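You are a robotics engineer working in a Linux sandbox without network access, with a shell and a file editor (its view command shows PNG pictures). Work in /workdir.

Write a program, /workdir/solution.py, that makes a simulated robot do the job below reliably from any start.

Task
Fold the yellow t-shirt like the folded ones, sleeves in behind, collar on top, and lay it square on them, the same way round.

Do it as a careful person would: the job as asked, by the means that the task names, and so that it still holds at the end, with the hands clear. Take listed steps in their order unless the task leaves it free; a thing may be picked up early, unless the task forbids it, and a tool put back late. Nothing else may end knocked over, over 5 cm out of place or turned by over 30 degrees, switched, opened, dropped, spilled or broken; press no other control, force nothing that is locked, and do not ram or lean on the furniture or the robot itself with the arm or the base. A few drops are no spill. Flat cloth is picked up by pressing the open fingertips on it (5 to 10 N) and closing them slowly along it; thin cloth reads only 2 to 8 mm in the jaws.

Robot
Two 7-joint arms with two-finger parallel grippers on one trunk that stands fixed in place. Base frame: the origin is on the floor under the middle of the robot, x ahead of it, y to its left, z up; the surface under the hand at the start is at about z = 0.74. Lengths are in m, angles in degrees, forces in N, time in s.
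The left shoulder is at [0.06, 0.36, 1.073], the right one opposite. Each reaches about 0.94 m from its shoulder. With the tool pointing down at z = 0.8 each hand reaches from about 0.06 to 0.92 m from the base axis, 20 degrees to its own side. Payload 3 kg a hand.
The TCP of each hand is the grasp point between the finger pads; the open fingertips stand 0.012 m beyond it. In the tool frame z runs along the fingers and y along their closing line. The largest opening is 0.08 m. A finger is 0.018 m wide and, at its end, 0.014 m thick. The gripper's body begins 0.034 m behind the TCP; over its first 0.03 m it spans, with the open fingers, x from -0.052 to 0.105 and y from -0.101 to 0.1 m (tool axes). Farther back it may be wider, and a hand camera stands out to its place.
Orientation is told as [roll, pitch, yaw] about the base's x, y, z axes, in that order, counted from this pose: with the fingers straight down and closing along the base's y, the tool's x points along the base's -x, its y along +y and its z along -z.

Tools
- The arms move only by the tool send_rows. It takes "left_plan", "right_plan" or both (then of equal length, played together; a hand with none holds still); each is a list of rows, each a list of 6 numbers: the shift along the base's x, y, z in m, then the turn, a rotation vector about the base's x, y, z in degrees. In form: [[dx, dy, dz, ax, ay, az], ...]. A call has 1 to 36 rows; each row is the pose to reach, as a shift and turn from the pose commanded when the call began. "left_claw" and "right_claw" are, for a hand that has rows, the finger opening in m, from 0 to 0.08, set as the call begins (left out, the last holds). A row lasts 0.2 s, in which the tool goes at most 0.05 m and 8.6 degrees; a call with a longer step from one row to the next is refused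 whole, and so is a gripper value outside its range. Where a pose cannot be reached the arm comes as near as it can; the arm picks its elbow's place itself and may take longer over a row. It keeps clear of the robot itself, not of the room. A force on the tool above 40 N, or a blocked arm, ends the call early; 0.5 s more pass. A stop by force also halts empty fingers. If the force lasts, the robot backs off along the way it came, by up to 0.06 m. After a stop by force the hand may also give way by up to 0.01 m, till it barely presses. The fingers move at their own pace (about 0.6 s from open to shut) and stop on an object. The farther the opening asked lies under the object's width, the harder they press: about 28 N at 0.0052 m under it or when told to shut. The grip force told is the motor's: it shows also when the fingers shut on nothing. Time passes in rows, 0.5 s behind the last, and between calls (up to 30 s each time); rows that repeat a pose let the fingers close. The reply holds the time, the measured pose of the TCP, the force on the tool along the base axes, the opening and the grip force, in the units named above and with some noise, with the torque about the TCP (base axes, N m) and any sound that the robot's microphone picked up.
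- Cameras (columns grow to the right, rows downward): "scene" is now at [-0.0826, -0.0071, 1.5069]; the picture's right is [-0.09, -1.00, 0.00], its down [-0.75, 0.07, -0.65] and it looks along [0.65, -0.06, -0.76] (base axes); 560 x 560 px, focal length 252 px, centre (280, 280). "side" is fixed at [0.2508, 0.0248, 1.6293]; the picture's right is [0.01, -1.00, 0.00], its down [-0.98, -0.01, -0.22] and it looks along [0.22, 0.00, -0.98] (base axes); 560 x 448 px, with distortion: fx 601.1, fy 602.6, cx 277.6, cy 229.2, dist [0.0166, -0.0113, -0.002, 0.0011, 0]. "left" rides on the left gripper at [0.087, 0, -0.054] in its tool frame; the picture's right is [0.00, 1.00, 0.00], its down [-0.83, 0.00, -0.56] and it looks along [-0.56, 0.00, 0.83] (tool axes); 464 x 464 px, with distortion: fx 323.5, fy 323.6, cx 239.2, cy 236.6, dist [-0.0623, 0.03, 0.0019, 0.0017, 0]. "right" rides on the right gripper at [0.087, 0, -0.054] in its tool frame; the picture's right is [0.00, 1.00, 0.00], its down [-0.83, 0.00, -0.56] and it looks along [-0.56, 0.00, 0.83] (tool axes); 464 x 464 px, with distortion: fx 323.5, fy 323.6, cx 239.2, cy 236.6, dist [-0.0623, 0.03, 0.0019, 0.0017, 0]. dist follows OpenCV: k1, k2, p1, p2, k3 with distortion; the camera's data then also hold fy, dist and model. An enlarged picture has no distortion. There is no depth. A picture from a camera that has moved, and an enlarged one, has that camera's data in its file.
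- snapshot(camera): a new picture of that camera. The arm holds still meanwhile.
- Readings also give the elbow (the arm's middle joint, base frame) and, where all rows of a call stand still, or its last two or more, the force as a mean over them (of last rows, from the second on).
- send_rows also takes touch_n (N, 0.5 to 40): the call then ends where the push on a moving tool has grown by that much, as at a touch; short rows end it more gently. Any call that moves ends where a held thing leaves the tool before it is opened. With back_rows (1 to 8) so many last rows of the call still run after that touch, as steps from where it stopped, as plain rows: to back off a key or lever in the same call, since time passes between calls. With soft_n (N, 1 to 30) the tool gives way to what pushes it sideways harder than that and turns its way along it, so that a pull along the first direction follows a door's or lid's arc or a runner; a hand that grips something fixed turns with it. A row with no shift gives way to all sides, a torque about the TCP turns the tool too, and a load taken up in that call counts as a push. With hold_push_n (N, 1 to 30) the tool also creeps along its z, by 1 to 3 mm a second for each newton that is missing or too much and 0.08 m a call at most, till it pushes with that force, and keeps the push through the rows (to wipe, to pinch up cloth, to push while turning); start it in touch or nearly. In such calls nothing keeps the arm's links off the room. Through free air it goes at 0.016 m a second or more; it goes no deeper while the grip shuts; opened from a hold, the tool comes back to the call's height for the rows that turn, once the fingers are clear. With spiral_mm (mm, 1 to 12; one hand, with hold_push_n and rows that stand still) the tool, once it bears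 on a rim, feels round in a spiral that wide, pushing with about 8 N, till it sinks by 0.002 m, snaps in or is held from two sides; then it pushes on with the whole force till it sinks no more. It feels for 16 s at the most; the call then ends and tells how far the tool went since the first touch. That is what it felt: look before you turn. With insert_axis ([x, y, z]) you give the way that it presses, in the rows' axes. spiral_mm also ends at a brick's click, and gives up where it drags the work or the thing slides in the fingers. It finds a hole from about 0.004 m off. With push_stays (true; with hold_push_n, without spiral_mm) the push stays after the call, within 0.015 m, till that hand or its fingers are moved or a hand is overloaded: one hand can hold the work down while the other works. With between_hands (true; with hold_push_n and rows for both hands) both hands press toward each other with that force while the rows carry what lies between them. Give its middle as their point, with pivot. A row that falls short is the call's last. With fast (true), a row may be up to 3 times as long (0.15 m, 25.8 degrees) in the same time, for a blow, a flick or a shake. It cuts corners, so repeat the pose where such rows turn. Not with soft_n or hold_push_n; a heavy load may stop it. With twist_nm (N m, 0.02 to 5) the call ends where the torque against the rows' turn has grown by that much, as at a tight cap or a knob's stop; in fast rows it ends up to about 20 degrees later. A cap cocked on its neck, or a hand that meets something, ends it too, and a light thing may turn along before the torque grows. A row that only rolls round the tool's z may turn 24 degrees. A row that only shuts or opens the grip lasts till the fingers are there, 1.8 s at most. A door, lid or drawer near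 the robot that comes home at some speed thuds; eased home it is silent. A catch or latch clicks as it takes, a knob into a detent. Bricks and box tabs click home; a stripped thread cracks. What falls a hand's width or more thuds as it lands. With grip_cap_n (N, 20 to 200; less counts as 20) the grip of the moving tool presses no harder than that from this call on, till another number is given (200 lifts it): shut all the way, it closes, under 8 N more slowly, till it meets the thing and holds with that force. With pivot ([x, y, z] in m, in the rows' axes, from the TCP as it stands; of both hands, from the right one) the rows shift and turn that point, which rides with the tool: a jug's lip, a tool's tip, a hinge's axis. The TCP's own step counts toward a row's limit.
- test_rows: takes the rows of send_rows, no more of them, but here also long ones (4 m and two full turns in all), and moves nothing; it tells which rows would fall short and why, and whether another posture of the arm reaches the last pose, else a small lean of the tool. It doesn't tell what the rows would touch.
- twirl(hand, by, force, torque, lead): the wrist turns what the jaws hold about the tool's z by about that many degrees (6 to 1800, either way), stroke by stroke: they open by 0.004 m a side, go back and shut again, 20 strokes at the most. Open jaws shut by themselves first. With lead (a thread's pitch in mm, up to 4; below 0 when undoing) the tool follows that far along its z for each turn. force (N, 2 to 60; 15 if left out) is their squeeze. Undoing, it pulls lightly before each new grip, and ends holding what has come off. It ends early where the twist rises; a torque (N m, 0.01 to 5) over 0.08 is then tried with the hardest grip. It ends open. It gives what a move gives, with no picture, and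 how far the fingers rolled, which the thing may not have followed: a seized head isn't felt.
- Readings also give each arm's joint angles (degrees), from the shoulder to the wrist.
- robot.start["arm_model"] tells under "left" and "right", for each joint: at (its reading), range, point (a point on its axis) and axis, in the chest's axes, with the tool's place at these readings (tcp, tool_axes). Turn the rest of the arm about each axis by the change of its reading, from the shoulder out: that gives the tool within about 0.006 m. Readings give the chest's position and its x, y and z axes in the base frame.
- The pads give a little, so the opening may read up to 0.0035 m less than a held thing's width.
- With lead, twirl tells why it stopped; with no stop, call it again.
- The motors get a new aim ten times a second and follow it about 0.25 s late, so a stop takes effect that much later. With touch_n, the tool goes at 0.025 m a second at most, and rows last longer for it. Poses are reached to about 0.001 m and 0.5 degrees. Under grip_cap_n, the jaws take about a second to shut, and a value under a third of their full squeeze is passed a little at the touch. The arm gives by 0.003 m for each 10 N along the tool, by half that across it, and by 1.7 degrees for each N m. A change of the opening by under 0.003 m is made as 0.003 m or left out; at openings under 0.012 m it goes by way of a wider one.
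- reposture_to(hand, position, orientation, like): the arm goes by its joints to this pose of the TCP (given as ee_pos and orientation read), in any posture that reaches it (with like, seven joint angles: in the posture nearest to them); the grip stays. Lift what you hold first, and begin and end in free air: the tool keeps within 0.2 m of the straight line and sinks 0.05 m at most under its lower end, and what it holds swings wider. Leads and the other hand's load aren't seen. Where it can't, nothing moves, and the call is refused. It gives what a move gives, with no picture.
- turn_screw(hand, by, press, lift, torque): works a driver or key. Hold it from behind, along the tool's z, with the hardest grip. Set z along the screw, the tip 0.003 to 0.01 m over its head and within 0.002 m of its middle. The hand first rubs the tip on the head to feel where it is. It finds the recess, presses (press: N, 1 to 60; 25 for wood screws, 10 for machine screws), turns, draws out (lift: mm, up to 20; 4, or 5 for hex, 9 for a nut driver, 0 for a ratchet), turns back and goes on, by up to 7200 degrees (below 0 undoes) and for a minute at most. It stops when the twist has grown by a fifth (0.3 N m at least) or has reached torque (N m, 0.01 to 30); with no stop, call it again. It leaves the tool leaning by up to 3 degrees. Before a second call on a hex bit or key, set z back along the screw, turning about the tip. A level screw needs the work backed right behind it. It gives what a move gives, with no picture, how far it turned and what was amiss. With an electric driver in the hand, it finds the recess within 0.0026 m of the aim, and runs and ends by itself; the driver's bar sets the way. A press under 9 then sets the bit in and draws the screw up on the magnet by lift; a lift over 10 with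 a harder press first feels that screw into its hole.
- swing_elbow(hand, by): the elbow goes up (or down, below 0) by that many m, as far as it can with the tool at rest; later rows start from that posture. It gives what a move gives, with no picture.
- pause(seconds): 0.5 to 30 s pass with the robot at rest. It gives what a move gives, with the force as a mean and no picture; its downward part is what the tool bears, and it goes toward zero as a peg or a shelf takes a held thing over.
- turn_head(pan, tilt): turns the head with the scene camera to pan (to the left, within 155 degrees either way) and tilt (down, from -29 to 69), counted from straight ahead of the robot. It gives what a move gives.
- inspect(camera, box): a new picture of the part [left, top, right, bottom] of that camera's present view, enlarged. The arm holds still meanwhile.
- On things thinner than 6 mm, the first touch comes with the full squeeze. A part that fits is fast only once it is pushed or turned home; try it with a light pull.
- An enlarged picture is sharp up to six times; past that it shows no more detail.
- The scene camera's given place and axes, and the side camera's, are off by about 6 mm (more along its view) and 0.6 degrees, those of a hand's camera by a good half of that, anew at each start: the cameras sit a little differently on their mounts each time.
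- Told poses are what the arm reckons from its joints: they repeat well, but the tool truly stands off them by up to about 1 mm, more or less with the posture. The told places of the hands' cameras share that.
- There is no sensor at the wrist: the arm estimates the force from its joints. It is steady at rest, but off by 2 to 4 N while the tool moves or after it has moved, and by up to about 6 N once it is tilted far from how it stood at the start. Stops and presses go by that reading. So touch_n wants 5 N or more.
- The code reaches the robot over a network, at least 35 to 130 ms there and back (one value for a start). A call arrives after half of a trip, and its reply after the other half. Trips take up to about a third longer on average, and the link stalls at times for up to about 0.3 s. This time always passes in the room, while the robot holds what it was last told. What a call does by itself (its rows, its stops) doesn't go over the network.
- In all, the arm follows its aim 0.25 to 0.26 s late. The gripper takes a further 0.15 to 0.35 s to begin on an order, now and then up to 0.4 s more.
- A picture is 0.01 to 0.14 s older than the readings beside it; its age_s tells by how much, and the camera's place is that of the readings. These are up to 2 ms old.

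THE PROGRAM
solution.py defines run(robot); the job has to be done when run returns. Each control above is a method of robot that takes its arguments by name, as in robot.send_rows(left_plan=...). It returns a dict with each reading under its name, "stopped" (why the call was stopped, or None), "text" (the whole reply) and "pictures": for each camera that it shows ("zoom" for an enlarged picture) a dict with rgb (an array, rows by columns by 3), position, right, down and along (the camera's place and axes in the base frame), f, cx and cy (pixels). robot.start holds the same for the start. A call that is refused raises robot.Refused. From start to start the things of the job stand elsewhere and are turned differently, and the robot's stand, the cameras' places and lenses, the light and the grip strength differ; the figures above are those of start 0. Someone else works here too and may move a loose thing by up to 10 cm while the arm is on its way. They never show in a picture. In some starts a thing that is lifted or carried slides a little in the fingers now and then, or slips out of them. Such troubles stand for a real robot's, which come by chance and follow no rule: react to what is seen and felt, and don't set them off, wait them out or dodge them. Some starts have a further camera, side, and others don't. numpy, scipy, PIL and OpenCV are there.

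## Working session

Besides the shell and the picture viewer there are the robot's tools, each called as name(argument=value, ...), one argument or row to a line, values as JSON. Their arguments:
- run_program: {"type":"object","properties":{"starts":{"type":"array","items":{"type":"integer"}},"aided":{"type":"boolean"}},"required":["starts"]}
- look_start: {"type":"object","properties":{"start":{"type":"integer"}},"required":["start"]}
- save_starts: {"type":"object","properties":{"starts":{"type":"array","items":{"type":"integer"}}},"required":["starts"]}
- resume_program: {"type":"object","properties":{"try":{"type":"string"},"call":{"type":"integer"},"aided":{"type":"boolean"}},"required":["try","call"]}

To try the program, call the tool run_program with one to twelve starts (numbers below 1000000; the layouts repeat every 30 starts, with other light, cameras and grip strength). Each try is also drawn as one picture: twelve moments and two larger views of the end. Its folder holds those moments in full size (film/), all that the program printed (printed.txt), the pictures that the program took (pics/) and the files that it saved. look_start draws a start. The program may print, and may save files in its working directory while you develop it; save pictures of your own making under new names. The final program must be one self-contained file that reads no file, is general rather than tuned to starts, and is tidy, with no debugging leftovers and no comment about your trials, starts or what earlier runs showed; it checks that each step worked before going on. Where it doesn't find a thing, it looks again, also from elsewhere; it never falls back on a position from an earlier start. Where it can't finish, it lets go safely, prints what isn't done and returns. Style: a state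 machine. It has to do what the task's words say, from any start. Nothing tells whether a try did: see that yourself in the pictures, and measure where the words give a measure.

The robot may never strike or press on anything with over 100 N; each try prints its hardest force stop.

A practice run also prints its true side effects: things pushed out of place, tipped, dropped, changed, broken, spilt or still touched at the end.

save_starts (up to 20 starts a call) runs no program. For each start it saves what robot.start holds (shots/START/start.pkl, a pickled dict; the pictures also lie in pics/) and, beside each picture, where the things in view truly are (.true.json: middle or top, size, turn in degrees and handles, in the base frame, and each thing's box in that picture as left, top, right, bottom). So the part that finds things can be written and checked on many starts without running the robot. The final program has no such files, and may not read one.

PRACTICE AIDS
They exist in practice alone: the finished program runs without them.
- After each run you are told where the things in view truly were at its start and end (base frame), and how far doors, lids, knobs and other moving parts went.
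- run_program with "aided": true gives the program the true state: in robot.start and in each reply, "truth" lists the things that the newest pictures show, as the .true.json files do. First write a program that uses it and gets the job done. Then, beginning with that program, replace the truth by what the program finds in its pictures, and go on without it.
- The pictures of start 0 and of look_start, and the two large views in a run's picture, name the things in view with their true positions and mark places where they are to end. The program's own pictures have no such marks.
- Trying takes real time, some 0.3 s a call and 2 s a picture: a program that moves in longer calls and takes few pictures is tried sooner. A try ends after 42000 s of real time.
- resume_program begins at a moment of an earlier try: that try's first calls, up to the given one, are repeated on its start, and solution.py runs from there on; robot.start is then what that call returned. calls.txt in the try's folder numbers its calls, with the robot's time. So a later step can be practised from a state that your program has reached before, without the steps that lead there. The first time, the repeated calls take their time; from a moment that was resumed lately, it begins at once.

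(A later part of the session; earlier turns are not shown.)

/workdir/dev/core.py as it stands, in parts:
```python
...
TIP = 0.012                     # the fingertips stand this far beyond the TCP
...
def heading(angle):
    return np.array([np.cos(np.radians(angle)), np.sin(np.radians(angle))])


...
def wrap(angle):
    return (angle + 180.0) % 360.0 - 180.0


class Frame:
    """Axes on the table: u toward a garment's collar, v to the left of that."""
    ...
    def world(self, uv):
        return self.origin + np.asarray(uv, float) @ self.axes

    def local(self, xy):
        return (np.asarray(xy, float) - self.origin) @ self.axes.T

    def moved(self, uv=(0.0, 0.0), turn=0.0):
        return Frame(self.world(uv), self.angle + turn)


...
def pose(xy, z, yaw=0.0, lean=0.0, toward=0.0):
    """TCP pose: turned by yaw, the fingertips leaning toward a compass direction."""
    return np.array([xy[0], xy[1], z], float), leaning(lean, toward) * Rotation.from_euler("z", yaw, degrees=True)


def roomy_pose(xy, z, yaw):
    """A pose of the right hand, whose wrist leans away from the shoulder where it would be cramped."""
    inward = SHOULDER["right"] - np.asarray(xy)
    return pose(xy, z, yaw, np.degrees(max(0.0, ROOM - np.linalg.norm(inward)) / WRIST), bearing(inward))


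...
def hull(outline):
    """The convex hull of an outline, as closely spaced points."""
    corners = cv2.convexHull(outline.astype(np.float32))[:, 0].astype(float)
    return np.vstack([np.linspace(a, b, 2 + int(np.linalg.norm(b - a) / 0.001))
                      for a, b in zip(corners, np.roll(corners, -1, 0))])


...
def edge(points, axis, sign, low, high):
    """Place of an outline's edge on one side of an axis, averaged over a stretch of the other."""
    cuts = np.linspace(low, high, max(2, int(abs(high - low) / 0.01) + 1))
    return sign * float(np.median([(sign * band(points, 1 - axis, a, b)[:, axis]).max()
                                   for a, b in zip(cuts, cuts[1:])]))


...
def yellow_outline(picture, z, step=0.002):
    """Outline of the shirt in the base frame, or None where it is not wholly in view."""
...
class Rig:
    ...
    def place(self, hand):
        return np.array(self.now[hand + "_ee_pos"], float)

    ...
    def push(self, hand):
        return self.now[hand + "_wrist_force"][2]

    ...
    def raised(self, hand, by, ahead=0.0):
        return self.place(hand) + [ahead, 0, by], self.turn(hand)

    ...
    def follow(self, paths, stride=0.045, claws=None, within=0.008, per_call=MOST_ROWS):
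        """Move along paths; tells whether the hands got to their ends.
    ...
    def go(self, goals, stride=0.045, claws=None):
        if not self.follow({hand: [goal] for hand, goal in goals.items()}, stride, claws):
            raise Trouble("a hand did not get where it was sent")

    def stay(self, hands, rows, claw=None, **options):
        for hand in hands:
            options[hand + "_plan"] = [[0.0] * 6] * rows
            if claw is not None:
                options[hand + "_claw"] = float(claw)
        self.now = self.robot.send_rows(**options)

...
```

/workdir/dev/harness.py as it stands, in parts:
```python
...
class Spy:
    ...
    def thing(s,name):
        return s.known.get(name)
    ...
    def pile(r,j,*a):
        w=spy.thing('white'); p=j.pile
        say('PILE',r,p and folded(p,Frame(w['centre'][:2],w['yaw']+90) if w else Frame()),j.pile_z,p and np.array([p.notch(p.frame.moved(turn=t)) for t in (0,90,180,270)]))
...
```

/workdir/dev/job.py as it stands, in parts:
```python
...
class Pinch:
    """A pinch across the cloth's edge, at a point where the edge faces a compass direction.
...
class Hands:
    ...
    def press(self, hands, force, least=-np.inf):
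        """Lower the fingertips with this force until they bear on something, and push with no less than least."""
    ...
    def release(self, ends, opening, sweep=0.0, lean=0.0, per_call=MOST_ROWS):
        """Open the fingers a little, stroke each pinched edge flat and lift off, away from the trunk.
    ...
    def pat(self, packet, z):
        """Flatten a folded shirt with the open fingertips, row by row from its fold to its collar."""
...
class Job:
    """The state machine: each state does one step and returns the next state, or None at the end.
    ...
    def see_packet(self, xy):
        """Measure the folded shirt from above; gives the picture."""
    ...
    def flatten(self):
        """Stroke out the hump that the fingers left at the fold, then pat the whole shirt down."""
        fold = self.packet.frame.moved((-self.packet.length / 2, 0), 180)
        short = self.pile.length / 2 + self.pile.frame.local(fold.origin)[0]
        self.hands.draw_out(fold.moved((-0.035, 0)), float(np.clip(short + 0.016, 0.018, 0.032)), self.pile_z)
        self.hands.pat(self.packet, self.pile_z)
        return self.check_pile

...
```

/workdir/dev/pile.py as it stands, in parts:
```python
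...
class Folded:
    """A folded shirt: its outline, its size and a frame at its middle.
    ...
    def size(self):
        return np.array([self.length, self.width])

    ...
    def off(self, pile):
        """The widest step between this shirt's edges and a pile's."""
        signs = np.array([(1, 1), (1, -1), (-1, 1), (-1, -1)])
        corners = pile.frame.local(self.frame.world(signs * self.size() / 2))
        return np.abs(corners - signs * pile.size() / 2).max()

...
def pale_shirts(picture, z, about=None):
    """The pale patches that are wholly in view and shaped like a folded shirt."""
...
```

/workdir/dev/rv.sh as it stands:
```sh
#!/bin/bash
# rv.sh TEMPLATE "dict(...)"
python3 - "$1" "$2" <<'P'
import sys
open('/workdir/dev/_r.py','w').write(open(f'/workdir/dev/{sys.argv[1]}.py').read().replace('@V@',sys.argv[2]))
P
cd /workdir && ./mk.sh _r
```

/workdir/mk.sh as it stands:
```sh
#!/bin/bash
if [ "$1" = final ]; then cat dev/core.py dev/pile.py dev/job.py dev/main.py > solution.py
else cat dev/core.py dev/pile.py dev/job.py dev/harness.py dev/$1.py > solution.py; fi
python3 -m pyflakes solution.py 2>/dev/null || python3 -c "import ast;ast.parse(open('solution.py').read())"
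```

```bash
cd /workdir && for d in runs/0*_start*; do if [ -f $d/log.txt ]; then n=$(grep -c "^STATE lay_down" $d/log.txt); if [ "$n" -gt 1 ]; then echo "== $d $n"; grep -E "^(LAID|STATE (pick_up|lay_down|flatten)|TROUBLE|PINCH)" $d/log.txt | tail -n +4 | cut -c1-120; fi; fi; done | head -120
```

```text
== runs/019_start33 3
STATE pick_up
PINCH [4.6]
STATE lay_down
LAID d=[0.032 0.016] a=4.5 0.205x0.194 fill 0.90 out 0.014 off 0.049 bare 1 top 0.836
STATE flatten
LAID d=[0.039 0.015] a=-0.4 0.206x0.219 fill 0.87 out 0.010 off 0.049 bare 1 top 0.823
STATE pick_up
PINCH [5.3]
STATE lay_down
LAID d=[0.034 0.008] a=5.1 0.202x0.201 fill 0.89 out 0.009 off 0.054 bare 1 top 0.831
STATE flatten
LAID d=[0.038 0.006] a=2.2 0.199x0.208 fill 0.90 out 0.009 off 0.054 bare 1 top 0.822
STATE pick_up
PINCH [6.5]
STATE lay_down
LAID d=[0.044 0.009] a=7.9 0.218x0.196 fill 0.86 out 0.008 off 0.061 bare 1 top 0.831
STATE flatten
LAID d=[0.047 0.005] a=4.8 0.200x0.207 fill 0.86 out 0.010 off 0.068 bare 1 top 0.826
== runs/019_start35 3
STATE pick_up
PINCH [4.8]
STATE lay_down
LAID d=[0.027 0.009] a=-1.5 0.209x0.197 fill 0.90 out 0.008 off 0.036 bare 1 top 0.828
STATE flatten
LAID d=[0.024 0.012] a=-2.7 0.211x0.196 fill 0.91 out 0.004 off 0.034 bare 0 top 0.818
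STATE pick_up
PINCH [4.5]
STATE lay_down
LAID d=[0.031 0.008] a=10.7 0.209x0.190 fill 0.90 out 0.005 off 0.056 bare 1 top 0.836
STATE flatten
LAID d=[0.027 0.007] a=7.4 0.214x0.198 fill 0.87 out 0.009 off 0.045 bare 0 top 0.822
STATE pick_up
PINCH [6.7]
STATE lay_down
LAID d=[0.031 0.005] a=-1.9 0.217x0.210 fill 0.88 out 0.005 off 0.037 bare 0 top 0.824
STATE flatten
LAID d=[0.03  0.004] a=-4.0 0.222x0.212 fill 0.88 out 0.005 off 0.038 bare 0 top 0.816
== runs/019_start43 3
STATE pick_up
PINCH [4.6]
STATE lay_down
LAID d=[ 0.036 -0.001] a=6.9 0.201x0.191 fill 0.85 out 0.010 off 0.059 bare 1 top 0.836
STATE flatten
LAID d=[ 0.036 -0.002] a=3.3 0.201x0.197 fill 0.87 out 0.008 off 0.053 bare 1 top 0.827
STATE pick_up
PINCH [7.9]
STATE lay_down
LAID d=[0.033 0.001] a=-9.0 0.201x0.197 fill 0.86 out 0.005 off 0.061 bare 1 top 0.827
STATE flatten
LAID d=[ 0.031 -0.001] a=-14.3 0.204x0.203 fill 0.88 out 0.004 off 0.068 bare 1 top 0.824
STATE pick_up
PINCH [7.9]
STATE lay_down
LAID d=[ 0.033 -0.003] a=2.2 0.195x0.200 fill 0.89 out 0.004 off 0.050 bare 1 top 0.827
STATE flatten
LAID d=[ 0.03  -0.005] a=0.0 0.204x0.204 fill 0.87 out 0.003 off 0.039 bare 1 top 0.826
== runs/019_start44 2
STATE pick_up
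PINCH [4.7]
STATE lay_down
LAID d=[0.023 0.004] a=1.3 0.215x0.196 fill 0.90 out 0.008 off 0.029 bare 1 top 0.83
STATE flatten
LAID d=[0.021 0.006] a=2.1 0.216x0.201 fill 0.90 out 0.011 off 0.028 bare 1 top 0.82
STATE pick_up
PINCH [4.7]
STATE lay_down
LAID d=[0.029 0.007] a=1.6 0.219x0.201 fill 0.90 out 0.006 off 0.034 bare 1 top 0.821
STATE flatten
LAID d=[0.02  0.008] a=1.2 0.220x0.208 fill 0.89 out 0.008 off 0.023 bare 0 top 0.817
== runs/019_start46 3
TROUBLE fold_half the cloth was not carried over
STATE pick_up
PINCH [6.6]
STATE lay_down
LAID d=[0.022 0.001] a=-10.3 0.219x0.182 fill 0.91 out 0.015 off 0.042 bare 1 top 0.832
STATE flatten
LAID d=[ 0.011 -0.001] a=-10.7 0.223x0.193 fill 0.90 out 0.015 off 0.030 bare 0 top 0.819
STATE pick_up
PINCH [4.3]
STATE lay_down
LAID d=[ 0.036 -0.004] a=9.4 0.220x0.189 fill 0.88 out 0.011 off 0.054 bare 1 top 0.834
STATE flatten
LAID d=[ 0.035 -0.006] a=8.7 0.219x0.200 fill 0.89 out 0.006 off 0.053 bare 1 top 0.817
STATE pick_up
PINCH [3.9]
STATE lay_down
TROUBLE lay_down the shirt does not lie folded with its front on top
TROUBLE find_packet the shirt does not lie folded with its front on top
TROUBLE find_packet the shirt does not lie folded with its front on top
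TROUBLE find_packet the shirt does not lie folded with its front on top
TROUBLE find_packet the shirt does not lie folded with its front on top
TROUBLE find_packet the shirt does not lie folded with its front on top
TROUBLE find_packet the shirt does not lie folded with its front on top
TROUBLE find_packet the shirt does not lie folded with its front on top
== runs/019_start47 3
STATE pick_up
PINCH [7.4]
STATE lay_down
LAID d=[0.019 0.003] a=2.8 0.218x0.186 fill 0.96 out 0.002 off 0.026 bare 0 top 0.824
STATE flatten
LAID d=[0.018 0.004] a=3.5 0.226x0.190 fill 0.94 out 0.001 off 0.025 bare 0 top 0.816
STATE pick_up
PINCH [4.7]
STATE lay_down
LAID d=[0.024 0.009] a=7.8 0.209x0.196 fill 0.90 out 0.005 off 0.046 bare 1 top 0.835
STATE flatten
LAID d=[0.022 0.008] a=6.5 0.206x0.199 fill 0.91 out 0.007 off 0.042 bare 1 top 0.819
STATE pick_up
PINCH [6.7]
STATE lay_down
LAID d=[0.031 0.011] a=2.8 0.206x0.198 fill 0.93 out 0.006 off 0.044 bare 1 top 0.827
STATE flatten
LAID d=[0.028 0.011] a=2.6 0.206x0.201 fill 0.93 out 0.010 off 0.042 bare 1 top 0.82
== runs/019_start51 3
STATE pick_up
PINCH [3.8]
STATE lay_down
LAID d=[ 0.055 -0.006] a=32.2 0.218x0.210 fill 0.80 out 0.005 off 0.129 bare 1 top 0.828
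STATE flatten
```

```bash
cd /workdir && cat > dev/pilepose.py <<'E'
import sys,glob,json,cv2,numpy as np
exec(open('dev/core.py').read()+open('dev/pile.py').read())
def load(f):
    p=json.load(open(f[:-3]+'json')); p['rgb']=cv2.imread(f)[...,::-1]
    for k in ('position','right','down','along'): p[k]=np.array(p[k],float)
    p['last_row']=310; return p
for d in sys.argv[1:]:
    d='runs/'+d; fs=sorted(glob.glob(d+'/pics/*right.png')); P=[load(f) for f in fs[1:]]; last=P[-1]
    near=[p for p in P if abs(p['position'][2]-1.15)<0.005 and np.linalg.norm(p['position'][:2]-last['position'][:2])<0.13]
    views=[v[0] for v in (pale_shirts(p,0.771,0) for p in near) if v][-2:]
    print(d,np.mean([v.frame.origin for v in views],0).round(4).tolist(),np.mean([v.frame.angle for v in views]).round(1),views[0].size().round(3))
    print(' '.join(l.split()[0]+l.split()[-1][:4] for l in open(d+'/calls.txt').read().strip().split('\n')[-60:]))
E
python3 dev/pilepose.py 058_start300 058_start302 058_start304 057_start235 057_start253
cat > dev/r14.py <<'E'
def experiment(spy):
    V=dict(z=0.771); V.update(@V@); say(V)
    j=Job(spy); rig=j.rig; H=j.hands; rig.upright={'left':[11.8,-2.5,5.0,135.9,0.1,46.6,16.7],'right':[11.3,0.9,4.5,126.0,-0.1,53.1,15.8]}
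    f=Frame(*V['pile']); j.pile=Folded(hull(f.world(np.array([(1,1),(1,-1),(-1,-1),(-1,1)])*[0.1125,0.092])),f.angle); z=j.pile_z=V['z']; j.collar=f.angle
    def see(c):
        j.see_packet(f.origin); p=j.packet; w=spy.thing('white'); t=spy.thing('yellow')
        print(c,(f.local(p.frame.origin)*1000).round(),f"a{wrap(p.frame.angle-f.angle):.1f} {p.length*1000:.0f}x{p.width*1000:.0f} fill {p.fill:.2f} off {p.off(j.pile)*1000:.0f} top {t['top_z']}",(f.local(np.array(t['own_corners']+[t['neck']])[:,:2])*1000).round().astype(int).tolist(),w and w['centre'][:2])
    see('0')
    for c in V['steps']:
        P=j.packet; F=P.frame
        if c[0]=='p': H.pat(P,z)
        if c[0]=='m':
            _,u,v,yaw,gap,force,du,dv,turn=c
            xy=F.world((u,v))
            rig.follow({'right':[roomy_pose(xy,z+TIP+h,F.angle+yaw) for h in (0.08,0.04)]},claws={'right':gap})
            H.press(['right'],force)
            rig.follow({'right':[(rig.place('right')+[*(F.world((du,dv))-F.origin),0],Rotation.from_euler('z',turn,degrees=True)*rig.turn('right'))]},stride=0.005)
            rig.go({'right':rig.raised('right',0.05)})
        see(c[0])
E
```

```text
runs/058_start300 [0.4629, -0.4011] -16.6 [0.227 0.185]
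108send 109send 110repo 111snap 112send 113send 114send 115send 116repo 117snap 118send 119send 120send 121send 122send 123send 124send 125send 126send 127send 128repo 129snap 130send 131send 132send 133send 134repo 135snap 136send 137send 138send 139send 140send 141send 142send 143send 144send 145send 146send 147send 148send 149send 150send 151send 152send 153send 154send 155send 156send 157send 158send 159send 160send 161send 162send 163repo 164snap 165send 166send 167repo
runs/058_start302 [0.4544, -0.4428] 10.1 [0.225 0.184]
94snap 95repo 96insp 97send 98snap 99send 100send 101send 102send 103send 104send 105insp 106send 107send 108send 109send 110repo 111snap 112send 113send 114send 115send 116send 117send 118send 119send 120send 121send 122repo 123snap 124send 125send 126send 127send 128send 129send 130send 131send 132send 133send 134send 135send 136send 137send 138send 139send 140send 141send 142send 143send 144send 145send 146send 147send 148send 149repo 150snap 151send 152send 153repo
runs/058_start304 [0.4879, -0.5013] -25.8 [0.222 0.182]
99send 100send 101send 102send 103send 104insp 105send 106send 107send 108send 109repo 110snap 111send 112send 113send 114send 115repo 116snap 117send 118send 119send 120send 121send 122send 123send 124send 125send 126send 127repo 128snap 129send 130send 131send 132send 133send 134send 135send 136send 137send 138send 139send 140send 141send 142send 143send 144send 145send 146send 147send 148send 149send 150send 151send 152send 153send 154repo 155snap 156send 157send 158repo
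runs/057_start235 [0.4992, -0.5102] 13.2 [0.225 0.183]
116snap 117repo 118snap 119repo 120insp 121send 122snap 123send 124send 125send 126send 127send 128insp 129send 130send 131send 132send 133repo 134snap 135send 136send 137send 138send 139send 140send 141send 142send 143send 144send 145repo 146snap 147send 148send 149send 150send 151send 152send 153send 154send 155send 156send 157send 158send 159send 160send 161send 162send 163send 164send 165send 166send 167send 168send 169send 170send 171repo 172snap 173send 174send 175repo
runs/057_start253 [0.4485, -0.5636] 24.0 [0.222 0.182]
98repo 99insp 100send 101snap 102send 103send 104send 105send 106send 107insp 108send 109send 110send 111send 112repo 113snap 114send 115send 116send 117send 118repo 119snap 120send 121send 122send 123send 124send 125send 126send 127send 128send 129send 130repo 131snap 132send 133send 134send 135send 136send 137send 138send 139send 140send 141send 142send 143send 144send 145send 146send 147send 148send 149send 150send 151send 152send 153repo 154snap 155send 156send 157repo
```

```bash
cd /workdir && python3 - <<'E'
s=open('dev/r14.py').read()
s=s.replace("        see(c[0])","""        if c[0]=='f': j.flatten()
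        if c[0]=='n':
            _,force,gain,inset=c[:4]; G=f.moved(*c[4]) if len(c)>4 else f
            spots=[((u,side*(P.width/2-inset)),side) for u in (-0.04,0.04) for side in (1,-1)]
            def need(uv): return F.local(G.world(uv))-uv
            uv,side=max(spots,key=lambda s:s[1]*need(np.array(s[0]))[1]); uv=np.array(uv); d=need(uv); xy=F.world(uv); turn=wrap(G.angle-F.angle)
            print('  spot',uv,d,round(turn,1))
            rig.follow({'right':[roomy_pose(xy,z+TIP+h,F.angle-90) for h in (0.08,0.04)]},claws={'right':0.08})
            H.press(['right'],force)
            rig.follow({'right':[(rig.place('right')+[*(F.world(d*gain)-F.origin),0],Rotation.from_euler('z',turn*gain,degrees=True)*rig.turn('right'))]},stride=0.005)
            rig.go({'right':rig.raised('right',0.05)})
        see(c[0])""")
open('dev/r14.py','w').write(s)
E
dev/rv.sh r14 "dict(pile=((0.4629,-0.4011),-16.6),steps=[('n',7,1.0,0.025),('n',7,1.0,0.025),('f',),('n',7,1.0,0.025,((0,0.012),5)),('n',7,1.0,0.025)])"
```

```text
(no output)
```

resume_program(
  try="058_start300",
  call=135,
  aided=true,
)

```text
start 300: the program ran to its end; ended at 293 s after 51 calls; force stops 0; side effects: none; picture: runs/059_start300/film.png
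truly, at the start (base frame, m): yellow t-shirt middle [0.536, -0.012, 0.742], its own corners (two of the hem, then the upper outer ends) [[0.277, -0.13, 0.742], [0.341, 0.196, 0.742], [0.698, 0.213, 0.743], [0.6, -0.282, 0.743]], the middle of its top edge [0.735, -0.051, 0.742], 100% lying open; folded white t-shirt middle [0.462, -0.406, 0.771], turned -108.0 degrees; folded red t-shirt middle [0.471, -0.405, 0.75], turned -110.0 degrees
truly, at the end (base frame, m): yellow t-shirt middle [0.453, -0.395, 0.794], its own corners (two of the hem, then the upper outer ends) [[0.533, -0.417, 0.79], [0.518, -0.436, 0.798], [0.519, -0.352, 0.804], [0.447, -0.334, 0.791]], the middle of its top edge [0.55, -0.435, 0.783], 26% lying open; folded white t-shirt middle [0.462, -0.406, 0.771], turned -107.0 degrees; folded red t-shirt middle [0.471, -0.405, 0.75], turned -110.0 degrees
0 [7. 3.] a0.3 221x174 fill 0.96 off 9 top 0.835 [[72, 3], [64, -16], [41, 63], [-34, 60], [92, -6]] [0.462, -0.406]
  spot [ 0.04  -0.062] [-0.007 -0.003] -0.3
n [6. 3.] a0.2 222x176 fill 0.96 off 8 top 0.835 [[72, 3], [64, -16], [41, 63], [-34, 60], [92, -6]] [0.462, -0.406]
  spot [ 0.04  -0.063] [-0.006 -0.003] -0.2
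n [5. 3.] a-0.1 220x174 fill 0.96 off 8 top 0.835 [[72, 3], [64, -16], [41, 63], [-34, 60], [92, -7]] [0.462, -0.406]
f [-0.  2.] a0.6 229x177 fill 0.97 off 7 top 0.814 [[72, 5], [63, -18], [40, 62], [-34, 60], [93, -11]] [0.462, -0.406]
  spot [0.04  0.063] [-0.005  0.013] 4.4
n [-2.  4.] a1.0 228x179 fill 0.96 off 8 top 0.814 [[72, 5], [63, -18], [39, 63], [-34, 60], [93, -7]] [0.462, -0.406]
  spot [ 0.04  -0.064] [ 0.001 -0.005] -1.0
n [-1.  4.] a0.6 228x179 fill 0.96 off 8 top 0.814 [[72, 5], [63, -18], [40, 63], [-34, 60], [93, -8]] [0.462, -0.406]
```

```bash
cd /workdir && cat > dev/laid.py <<'E'
"""laid.py DIR... : the measures of each look at the laid shirt"""
import sys,glob,json,cv2,numpy as np
exec(open('dev/core.py').read()+open('dev/pile.py').read())
def load(f):
    p=json.load(open(f[:-3]+'json')); p['rgb']=cv2.imread(f)[...,::-1]
    for k in ('position','right','down','along'): p[k]=np.array(p[k],float)
    p['last_row']=310; return p
for d in sys.argv[1:]:
    d=d if d.startswith('runs') else 'runs/'+d; fs=sorted(glob.glob(d+'/pics/*right.png'))[1:]; P=[load(f) for f in fs]
    if not P: continue
    last=P[-1]
    try:
        near=[p for p in P if abs(p['position'][2]-1.15)<0.005 and np.linalg.norm(p['position'][:2]-last['position'][:2])<0.13]
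        views=[v[0] for v in (pale_shirts(p,0.771,0) for p in near) if v][-2:]
        pile=views[0]; pile.frame=Frame(np.mean([v.frame.origin for v in views],0),np.mean([v.frame.angle for v in views]))
    except Exception: continue
    out=[]
    for p in near[4:]:
        o=yellow_outline(p,0.793)
        if o is None: continue
        F=Folded(hull(o),0); m=pile.frame.local(F.frame.origin)*1000
        if np.abs(m).max()<100: out.append(f'({m[0]:.0f},{m[1]:.0f}) {F.frame.angle-pile.frame.angle:.1f}° {F.length*1000:.0f}x{F.width*1000:.0f}')
    print(d[5:],f'{pile.frame.angle:.0f}',' > '.join(out))
E
python3 dev/laid.py runs/058_start*; grep -c . runs/059_start300/log.txt; sed -n 1,16p runs/059_start300/log.txt | cut -c1-200
```

```text
058_start300 -17 (1,6) 3.1° 221x170 > (1,5) 3.0° 222x172 > (0,13) 6.5° 224x176 > (1,11) 6.1° 225x177 > (-2,11) 5.9° 233x178
058_start302 10 (-14,-8) 6.9° 227x183 > (-13,-10) 5.9° 227x188 > (-14,-11) 6.4° 230x191
058_start303 -17 (7,-11) -4.0° 214x174 > (5,-8) -3.2° 211x179 > (4,-6) -2.6° 213x187 > (2,-7) -1.9° 224x191
058_start304 -26 (-3,8) 7.5° 212x175 > (-2,5) 6.1° 213x180 > (-1,9) 6.6° 214x186 > (-6,9) 6.5° 223x188
058_start305 11 (0,-0) 0.1° 209x186 > (1,1) 0.9° 212x194 > (-2,2) 0.7° 218x196
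058_start306 28 (5,4) 5.7° 214x178 > (5,3) 4.2° 215x185 > (8,5) 5.5° 220x188 > (3,4) 4.6° 228x190
058_start307 17 (4,5) 0.0° 214x169 > (5,0) -2.0° 216x175 > (4,10) 1.6° 218x180 > (3,10) 2.2° 222x180
058_start308 -13 (-3,0) -1.5° 211x170 > (-3,3) -0.3° 213x173 > (-2,5) 0.4° 216x178 > (-8,4) 0.8° 220x182
058_start309 6 (3,1) 3.3° 201x175 > (2,-1) 2.6° 201x184 > (-1,0) 1.7° 209x184
058_start325 13 (6,2) 0.9° 210x179 > (7,3) 1.3° 214x183 > (2,3) 0.1° 223x183
058_start326 -27 (8,-8) -4.6° 203x164 > (7,-6) -2.9° 202x167 > (8,-4) -2.2° 203x170 > (5,-4) -1.7° 208x171
66
{'z': 0.771, 'pile': ((0.4629, -0.4011), -16.6), 'steps': [('n', 7, 1.0, 0.025), ('n', 7, 1.0, 0.025), ('f',), ('n', 7, 1.0, 0.025, ((0, 0.012), 5)), ('n', 7, 1.0, 0.025)]}
#1 repo t=213.8 w=2 | r [0.446,-0.458,1.066] [0,23,-107] Fz=1.1 gap=39.8 g=0 E=[0.02,-0.32,1.4] 
#2 snapshot {'camera': 'right'}
LAID d=[0.007 0.003] a=0.3 0.221x0.174 fill 0.96 out 0.004 w100 off 0.009 bare 0 top 0.835
TRUTH on mid [-0.006  0.003] [[0.072, 0.003], [0.064, -0.016], [0.041, 0.063], [-0.034, 0.06], [0.092, -0.006]] top 0.835 open 0.24
#3 send t=215.9 w=11 right_=0.08 | r [0.491,-0.471,0.824] [0,0,-106] Fz=0.7 gap=79.9 g=0 E=[0.2,-0.42,1.36] 
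#4 send t=217.9 w=41 hold_p=7 | r [0.491,-0.47,0.808] [0,0,-106] Fz=0.6 gap=79.9 g=0 E=[0.21,-0.43,1.35] 
#5 send t=218.9 w=60 | r [0.483,-0.471,0.808] [0,0,-106] Fz=1.1 gap=79.9 g=0 E=[0.21,-0.42,1.36] 
#6 send t=219.9 w=75 | r [0.483,-0.472,0.858] [0,0,-106] Fz=-0.3 gap=79.9 g=0 E=[0.17,-0.4,1.38] 
#7 repo t=221.6 w=77 | r [0.446,-0.458,1.067] [0,23,-106] Fz=0.4 gap=79.9 g=0 E=[0.02,-0.32,1.4] 
#8 snapshot {'camera': 'right'}
LAID d=[0.006 0.003] a=0.2 0.222x0.176 fill 0.96 out 0.003 w102 off 0.008 bare 0 top 0.835
TRUTH on mid [-0.007  0.002] [[0.072, 0.003], [0.064, -0.016], [0.041, 0.063], [-0.034, 0.06], [0.092, -0.006]] top 0.835 open 0.24
#9 send t=223.8 w=81 right_=0.08 | r [0.491,-0.472,0.823] [0,0,-106] Fz=-0.7 gap=79.9 g=0 E=[0.2,-0.42,1.36] 
#10 send t=225.8 w=103 hold_p=7 | r [0.49,-0.471,0.804] [0,0,-106] Fz=1.0 gap=79.9 g=0 E=[0.21,-0.42,1.35] 
#11 send t=226.8 w=118 | r [0.484,-0.472,0.805] [0,0,-106] Fz=1.0 gap=79.9 g=0 E=[0.21,-0.42,1.36] 
```

```bash
cd /workdir && python3 - <<'E'
s=open('dev/r14.py').read()
s=s.replace("H.press(['right'],force)","H.press(['right'],force,force-1.5); print('  z',rig.place('right')[2].round(3),rig.push('right'))")
s=s.replace("        see(c[0])","""        if c[0]=='g':
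            _,u,side,bite,far,force=c
            v=edge(F.local(P.outline),1,side,u-0.02,u+0.02); pin=Pinch(F.world((u,v)),F.angle+side*90,F.angle,bite,-0.002)
            rig.follow({'right':[roomy_pose(pin.pose(0)[0][:2],z+TIP+h,F.angle) for h in (0.08,0.035)]},claws={'right':bite})
            H.press(['right'],force,force-1.5); rig.stay(['right'],2,claw=0,hold_push_n=force); print('  gap',rig.gap('right'))
            at=rig.place('right'); way=heading(F.angle+side*90)
            end=(at+[*way*(far+bite/2),0.012],rig.turn('right'))
            rig.follow({'right':[(at+[0,0,0.012],rig.turn('right')),end]},stride=0.01)
            H.release({'right':(end,F.angle+side*90)},0.02,0.02)
        see(c[0])""")
open('dev/r14.py','w').write(s)
E
dev/rv.sh r14 "dict(pile=((0.4629,-0.4011),-16.6),steps=[('m',0.04,0.06,-90,0.08,5,0,0.018,0),('m',0.04,-0.06,-90,0.08,12,0,-0.018,0),('g',0.06,1,0.03,0.012,7),('g',0.06,-1,0.03,0.012,7),('f',)])"
```

```text
(no output)
```

resume_program(
  try="058_start300",
  call=135,
  aided=true,
)

```text
start 300: the program ran to its end; ended at 320 s after 62 calls; force stops 0; side effects: none; picture: runs/060_start300/film.png
truly, at the start (base frame, m): yellow t-shirt middle [0.536, -0.012, 0.742], its own corners (two of the hem, then the upper outer ends) [[0.277, -0.13, 0.742], [0.341, 0.196, 0.742], [0.698, 0.213, 0.743], [0.6, -0.282, 0.743]], the middle of its top edge [0.735, -0.051, 0.742], 100% lying open; folded white t-shirt middle [0.462, -0.406, 0.771], turned -108.0 degrees; folded red t-shirt middle [0.471, -0.405, 0.75], turned -110.0 degrees
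truly, at the end (base frame, m): yellow t-shirt middle [0.463, -0.394, 0.793], its own corners (two of the hem, then the upper outer ends) [[0.535, -0.412, 0.785], [0.526, -0.427, 0.792], [0.532, -0.345, 0.804], [0.453, -0.328, 0.79]], the middle of its top edge [0.572, -0.436, 0.783], 27% lying open; folded white t-shirt middle [0.462, -0.406, 0.771], turned -108.0 degrees; folded red t-shirt middle [0.471, -0.405, 0.75], turned -110.0 degrees
0 [6. 3.] a0.2 222x173 fill 0.96 off 9 top 0.835 [[72, 3], [64, -16], [41, 63], [-34, 60], [92, -6]] [0.462, -0.406]
  z 0.805 4.1
m [7. 8.] a1.1 221x175 fill 0.96 off 15 top 0.833 [[72, 4], [65, -13], [41, 66], [-34, 60], [93, 2]] [0.462, -0.406]
  z 0.8 10.9
m [7. 0.] a-1.1 221x178 fill 0.96 off 11 top 0.831 [[73, 4], [64, -16], [44, 61], [-34, 59], [100, -12]] [0.462, -0.406]
  gap 0.0031
g [10. 20.] a5.8 222x177 fill 0.97 off 36 top 0.831 [[70, 10], [66, -3], [43, 86], [-32, 67], [112, 24]] [0.462, -0.406]
  gap 0.0037
g [14.  6.] a0.7 223x174 fill 0.97 off 16 top 0.828 [[70, 10], [69, -6], [56, 70], [-32, 68], [120, -7]] [0.462, -0.406]
f [7. 8.] a2.1 232x178 fill 0.97 off 15 top 0.812 [[72, 10], [68, -7], [50, 74], [-30, 67], [115, -2]] [0.462, -0.406]
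```

```bash
cd /workdir && dev/rv.sh r14 "dict(pile=((0.4629,-0.4011),-16.6),steps=[('f',),('m',0.05,0.058,-90,0.06,12,0,0.035,0),('m',-0.055,0.058,-90,0.06,12,0,0.035,0),('m',0.05,-0.058,-90,0.06,12,0,-0.035,0),('m',-0.055,-0.058,-90,0.06,12,0,-0.035,0),('m',0.06,0,0,0.08,12,0.035,0,0),('m',-0.075,0,0,0.08,12,-0.035,0,0)])"
```

```text
(no output)
```

resume_program(
  try="058_start300",
  call=135,
  aided=true,
)

```text
start 300: the program ran to its end; ended at 331 s after 69 calls; force stops 0; side effects: none; picture: runs/061_start300/film.png
truly, at the start (base frame, m): yellow t-shirt middle [0.536, -0.012, 0.742], its own corners (two of the hem, then the upper outer ends) [[0.277, -0.13, 0.742], [0.341, 0.196, 0.742], [0.698, 0.213, 0.743], [0.6, -0.282, 0.743]], the middle of its top edge [0.735, -0.051, 0.742], 100% lying open; folded white t-shirt middle [0.462, -0.406, 0.771], turned -108.0 degrees; folded red t-shirt middle [0.471, -0.405, 0.75], turned -110.0 degrees
truly, at the end (base frame, m): yellow t-shirt middle [0.439, -0.398, 0.794], its own corners (two of the hem, then the upper outer ends) [[0.515, -0.403, 0.792], [0.496, -0.44, 0.796], [0.51, -0.36, 0.806], [0.426, -0.329, 0.791]], the middle of its top edge [0.551, -0.454, 0.783], 29% lying open; folded white t-shirt middle [0.461, -0.406, 0.771], turned -107.0 degrees; folded red t-shirt middle [0.471, -0.405, 0.75], turned -110.0 degrees
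0 [6. 3.] a0.2 222x173 fill 0.96 off 9 top 0.835 [[72, 3], [64, -16], [41, 63], [-34, 60], [92, -6]] [0.462, -0.406]
f [2. 2.] a-0.0 228x176 fill 0.97 off 6 top 0.815 [[71, 5], [63, -18], [41, 62], [-34, 59], [96, -11]] [0.462, -0.406]
  z 0.804 12.3
m [ 3. 14.] a2.9 227x173 fill 0.97 off 25 top 0.823 [[71, 6], [66, -10], [42, 70], [-32, 60], [98, 12]] [0.462, -0.406]
  z 0.802 12.7
m [ 3. 19.] a0.3 227x173 fill 0.96 off 26 top 0.821 [[71, 7], [64, -8], [41, 73], [-33, 61], [95, 16]] [0.462, -0.406]
  z 0.801 11.3
m [4. 4.] a-3.4 230x180 fill 0.97 off 13 top 0.816 [[71, 6], [65, -22], [47, 60], [-32, 60], [100, -10]] [0.462, -0.406]
  z 0.802 12.3
m [ 4. -8.] a-1.0 231x182 fill 0.96 off 11 top 0.827 [[71, 7], [65, -28], [45, 54], [-36, 56], [101, -25]] [0.462, -0.406]
  z 0.802 11.5
m [16. -7.] a-1.9 224x182 fill 0.96 off 20 top 0.839 [[73, 7], [69, -27], [60, 49], [-30, 58], [122, -25]] [0.462, -0.406]
  z 0.802 11.7
m [-7. -5.] a-1.4 243x186 fill 0.95 off 19 top 0.817 [[50, 13], [43, -28], [33, 53], [-56, 59], [100, -26]] [0.461, -0.406]
```

```bash
cd /workdir && python3 - <<'E'
import glob,cv2,numpy as np
fs=sorted(glob.glob('runs/061_start300/pics/*right.png'))[-8:]
ims=[cv2.resize(cv2.imread(f)[40:280,90:390],(350,280),interpolation=cv2.INTER_CUBIC) for f in fs]
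cv2.imwrite('pics/m.png',np.vstack([np.hstack(ims[i:i+4]) for i in (0,4)]))
E
```

```text
(no output)
```

View /workdir/pics/m.png

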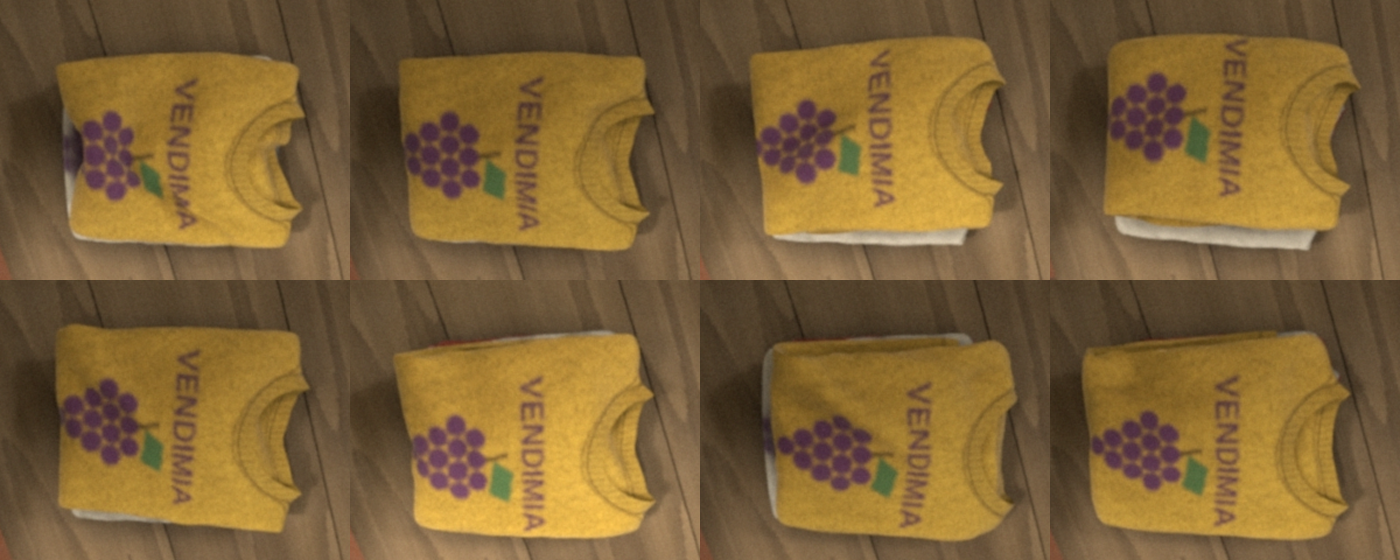

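```bash
cd /workdir && python3 - <<'E'
import glob,cv2,numpy as np
rows=[]
for d,idx in (('057_start236',(-7,-3,-2,-1)),('051_start221',(-8,-4,-2,-1))):
    fs=sorted(glob.glob(f'runs/{d}/pics/*right.png'))
    ims=[cv2.resize(cv2.imread(fs[i])[40:280,90:390],(350,280),interpolation=cv2.INTER_CUBIC) for i in idx]
    ims=[np.clip(im*min(2.0,max(1,190/np.percentile(im[...,2],97))),0,255).astype('u1') for im in ims]
    rows.append(np.hstack(ims))
cv2.imwrite('pics/m.png',np.vstack(rows))
E
grep -h -E "^(PACKET|BEYOND|HALF|FIT)" runs/057_start236/log.txt runs/051_start221/log.txt runs/057_start239/log.txt
```

```text
FIT [] 0.739
FIT [1] 0.977
BEYOND -0.006
FIT [1] 0.662
FIT [1, -1] 0.946
BEYOND 0.003
FIT [1, -1] 0.373
HALF 0.008 0.52
PACKET d=[0. 0.] a=0.0 0.224x0.208 fill 0.95 out 0.004 w100  None
FIT [] 0.74
FIT [1] 0.982
BEYOND -0.003
FIT [1] 0.662
FIT [1, -1] 0.967
BEYOND 0.003
FIT [1, -1] 0.408
HALF 0.009 0.52
PACKET d=[0. 0.] a=0.0 0.223x0.198 fill 0.97 out 0.006  top 0.779
FIT [] 0.755
FIT [1] 0.982
BEYOND 0.004
FIT [1] 0.667
FIT [1, -1] 0.949
BEYOND 0.004
FIT [1, -1] 0.397
HALF 0.003 0.53
PACKET d=[0. 0.] a=0.0 0.224x0.203 fill 0.96 out 0.002 w100  None
```

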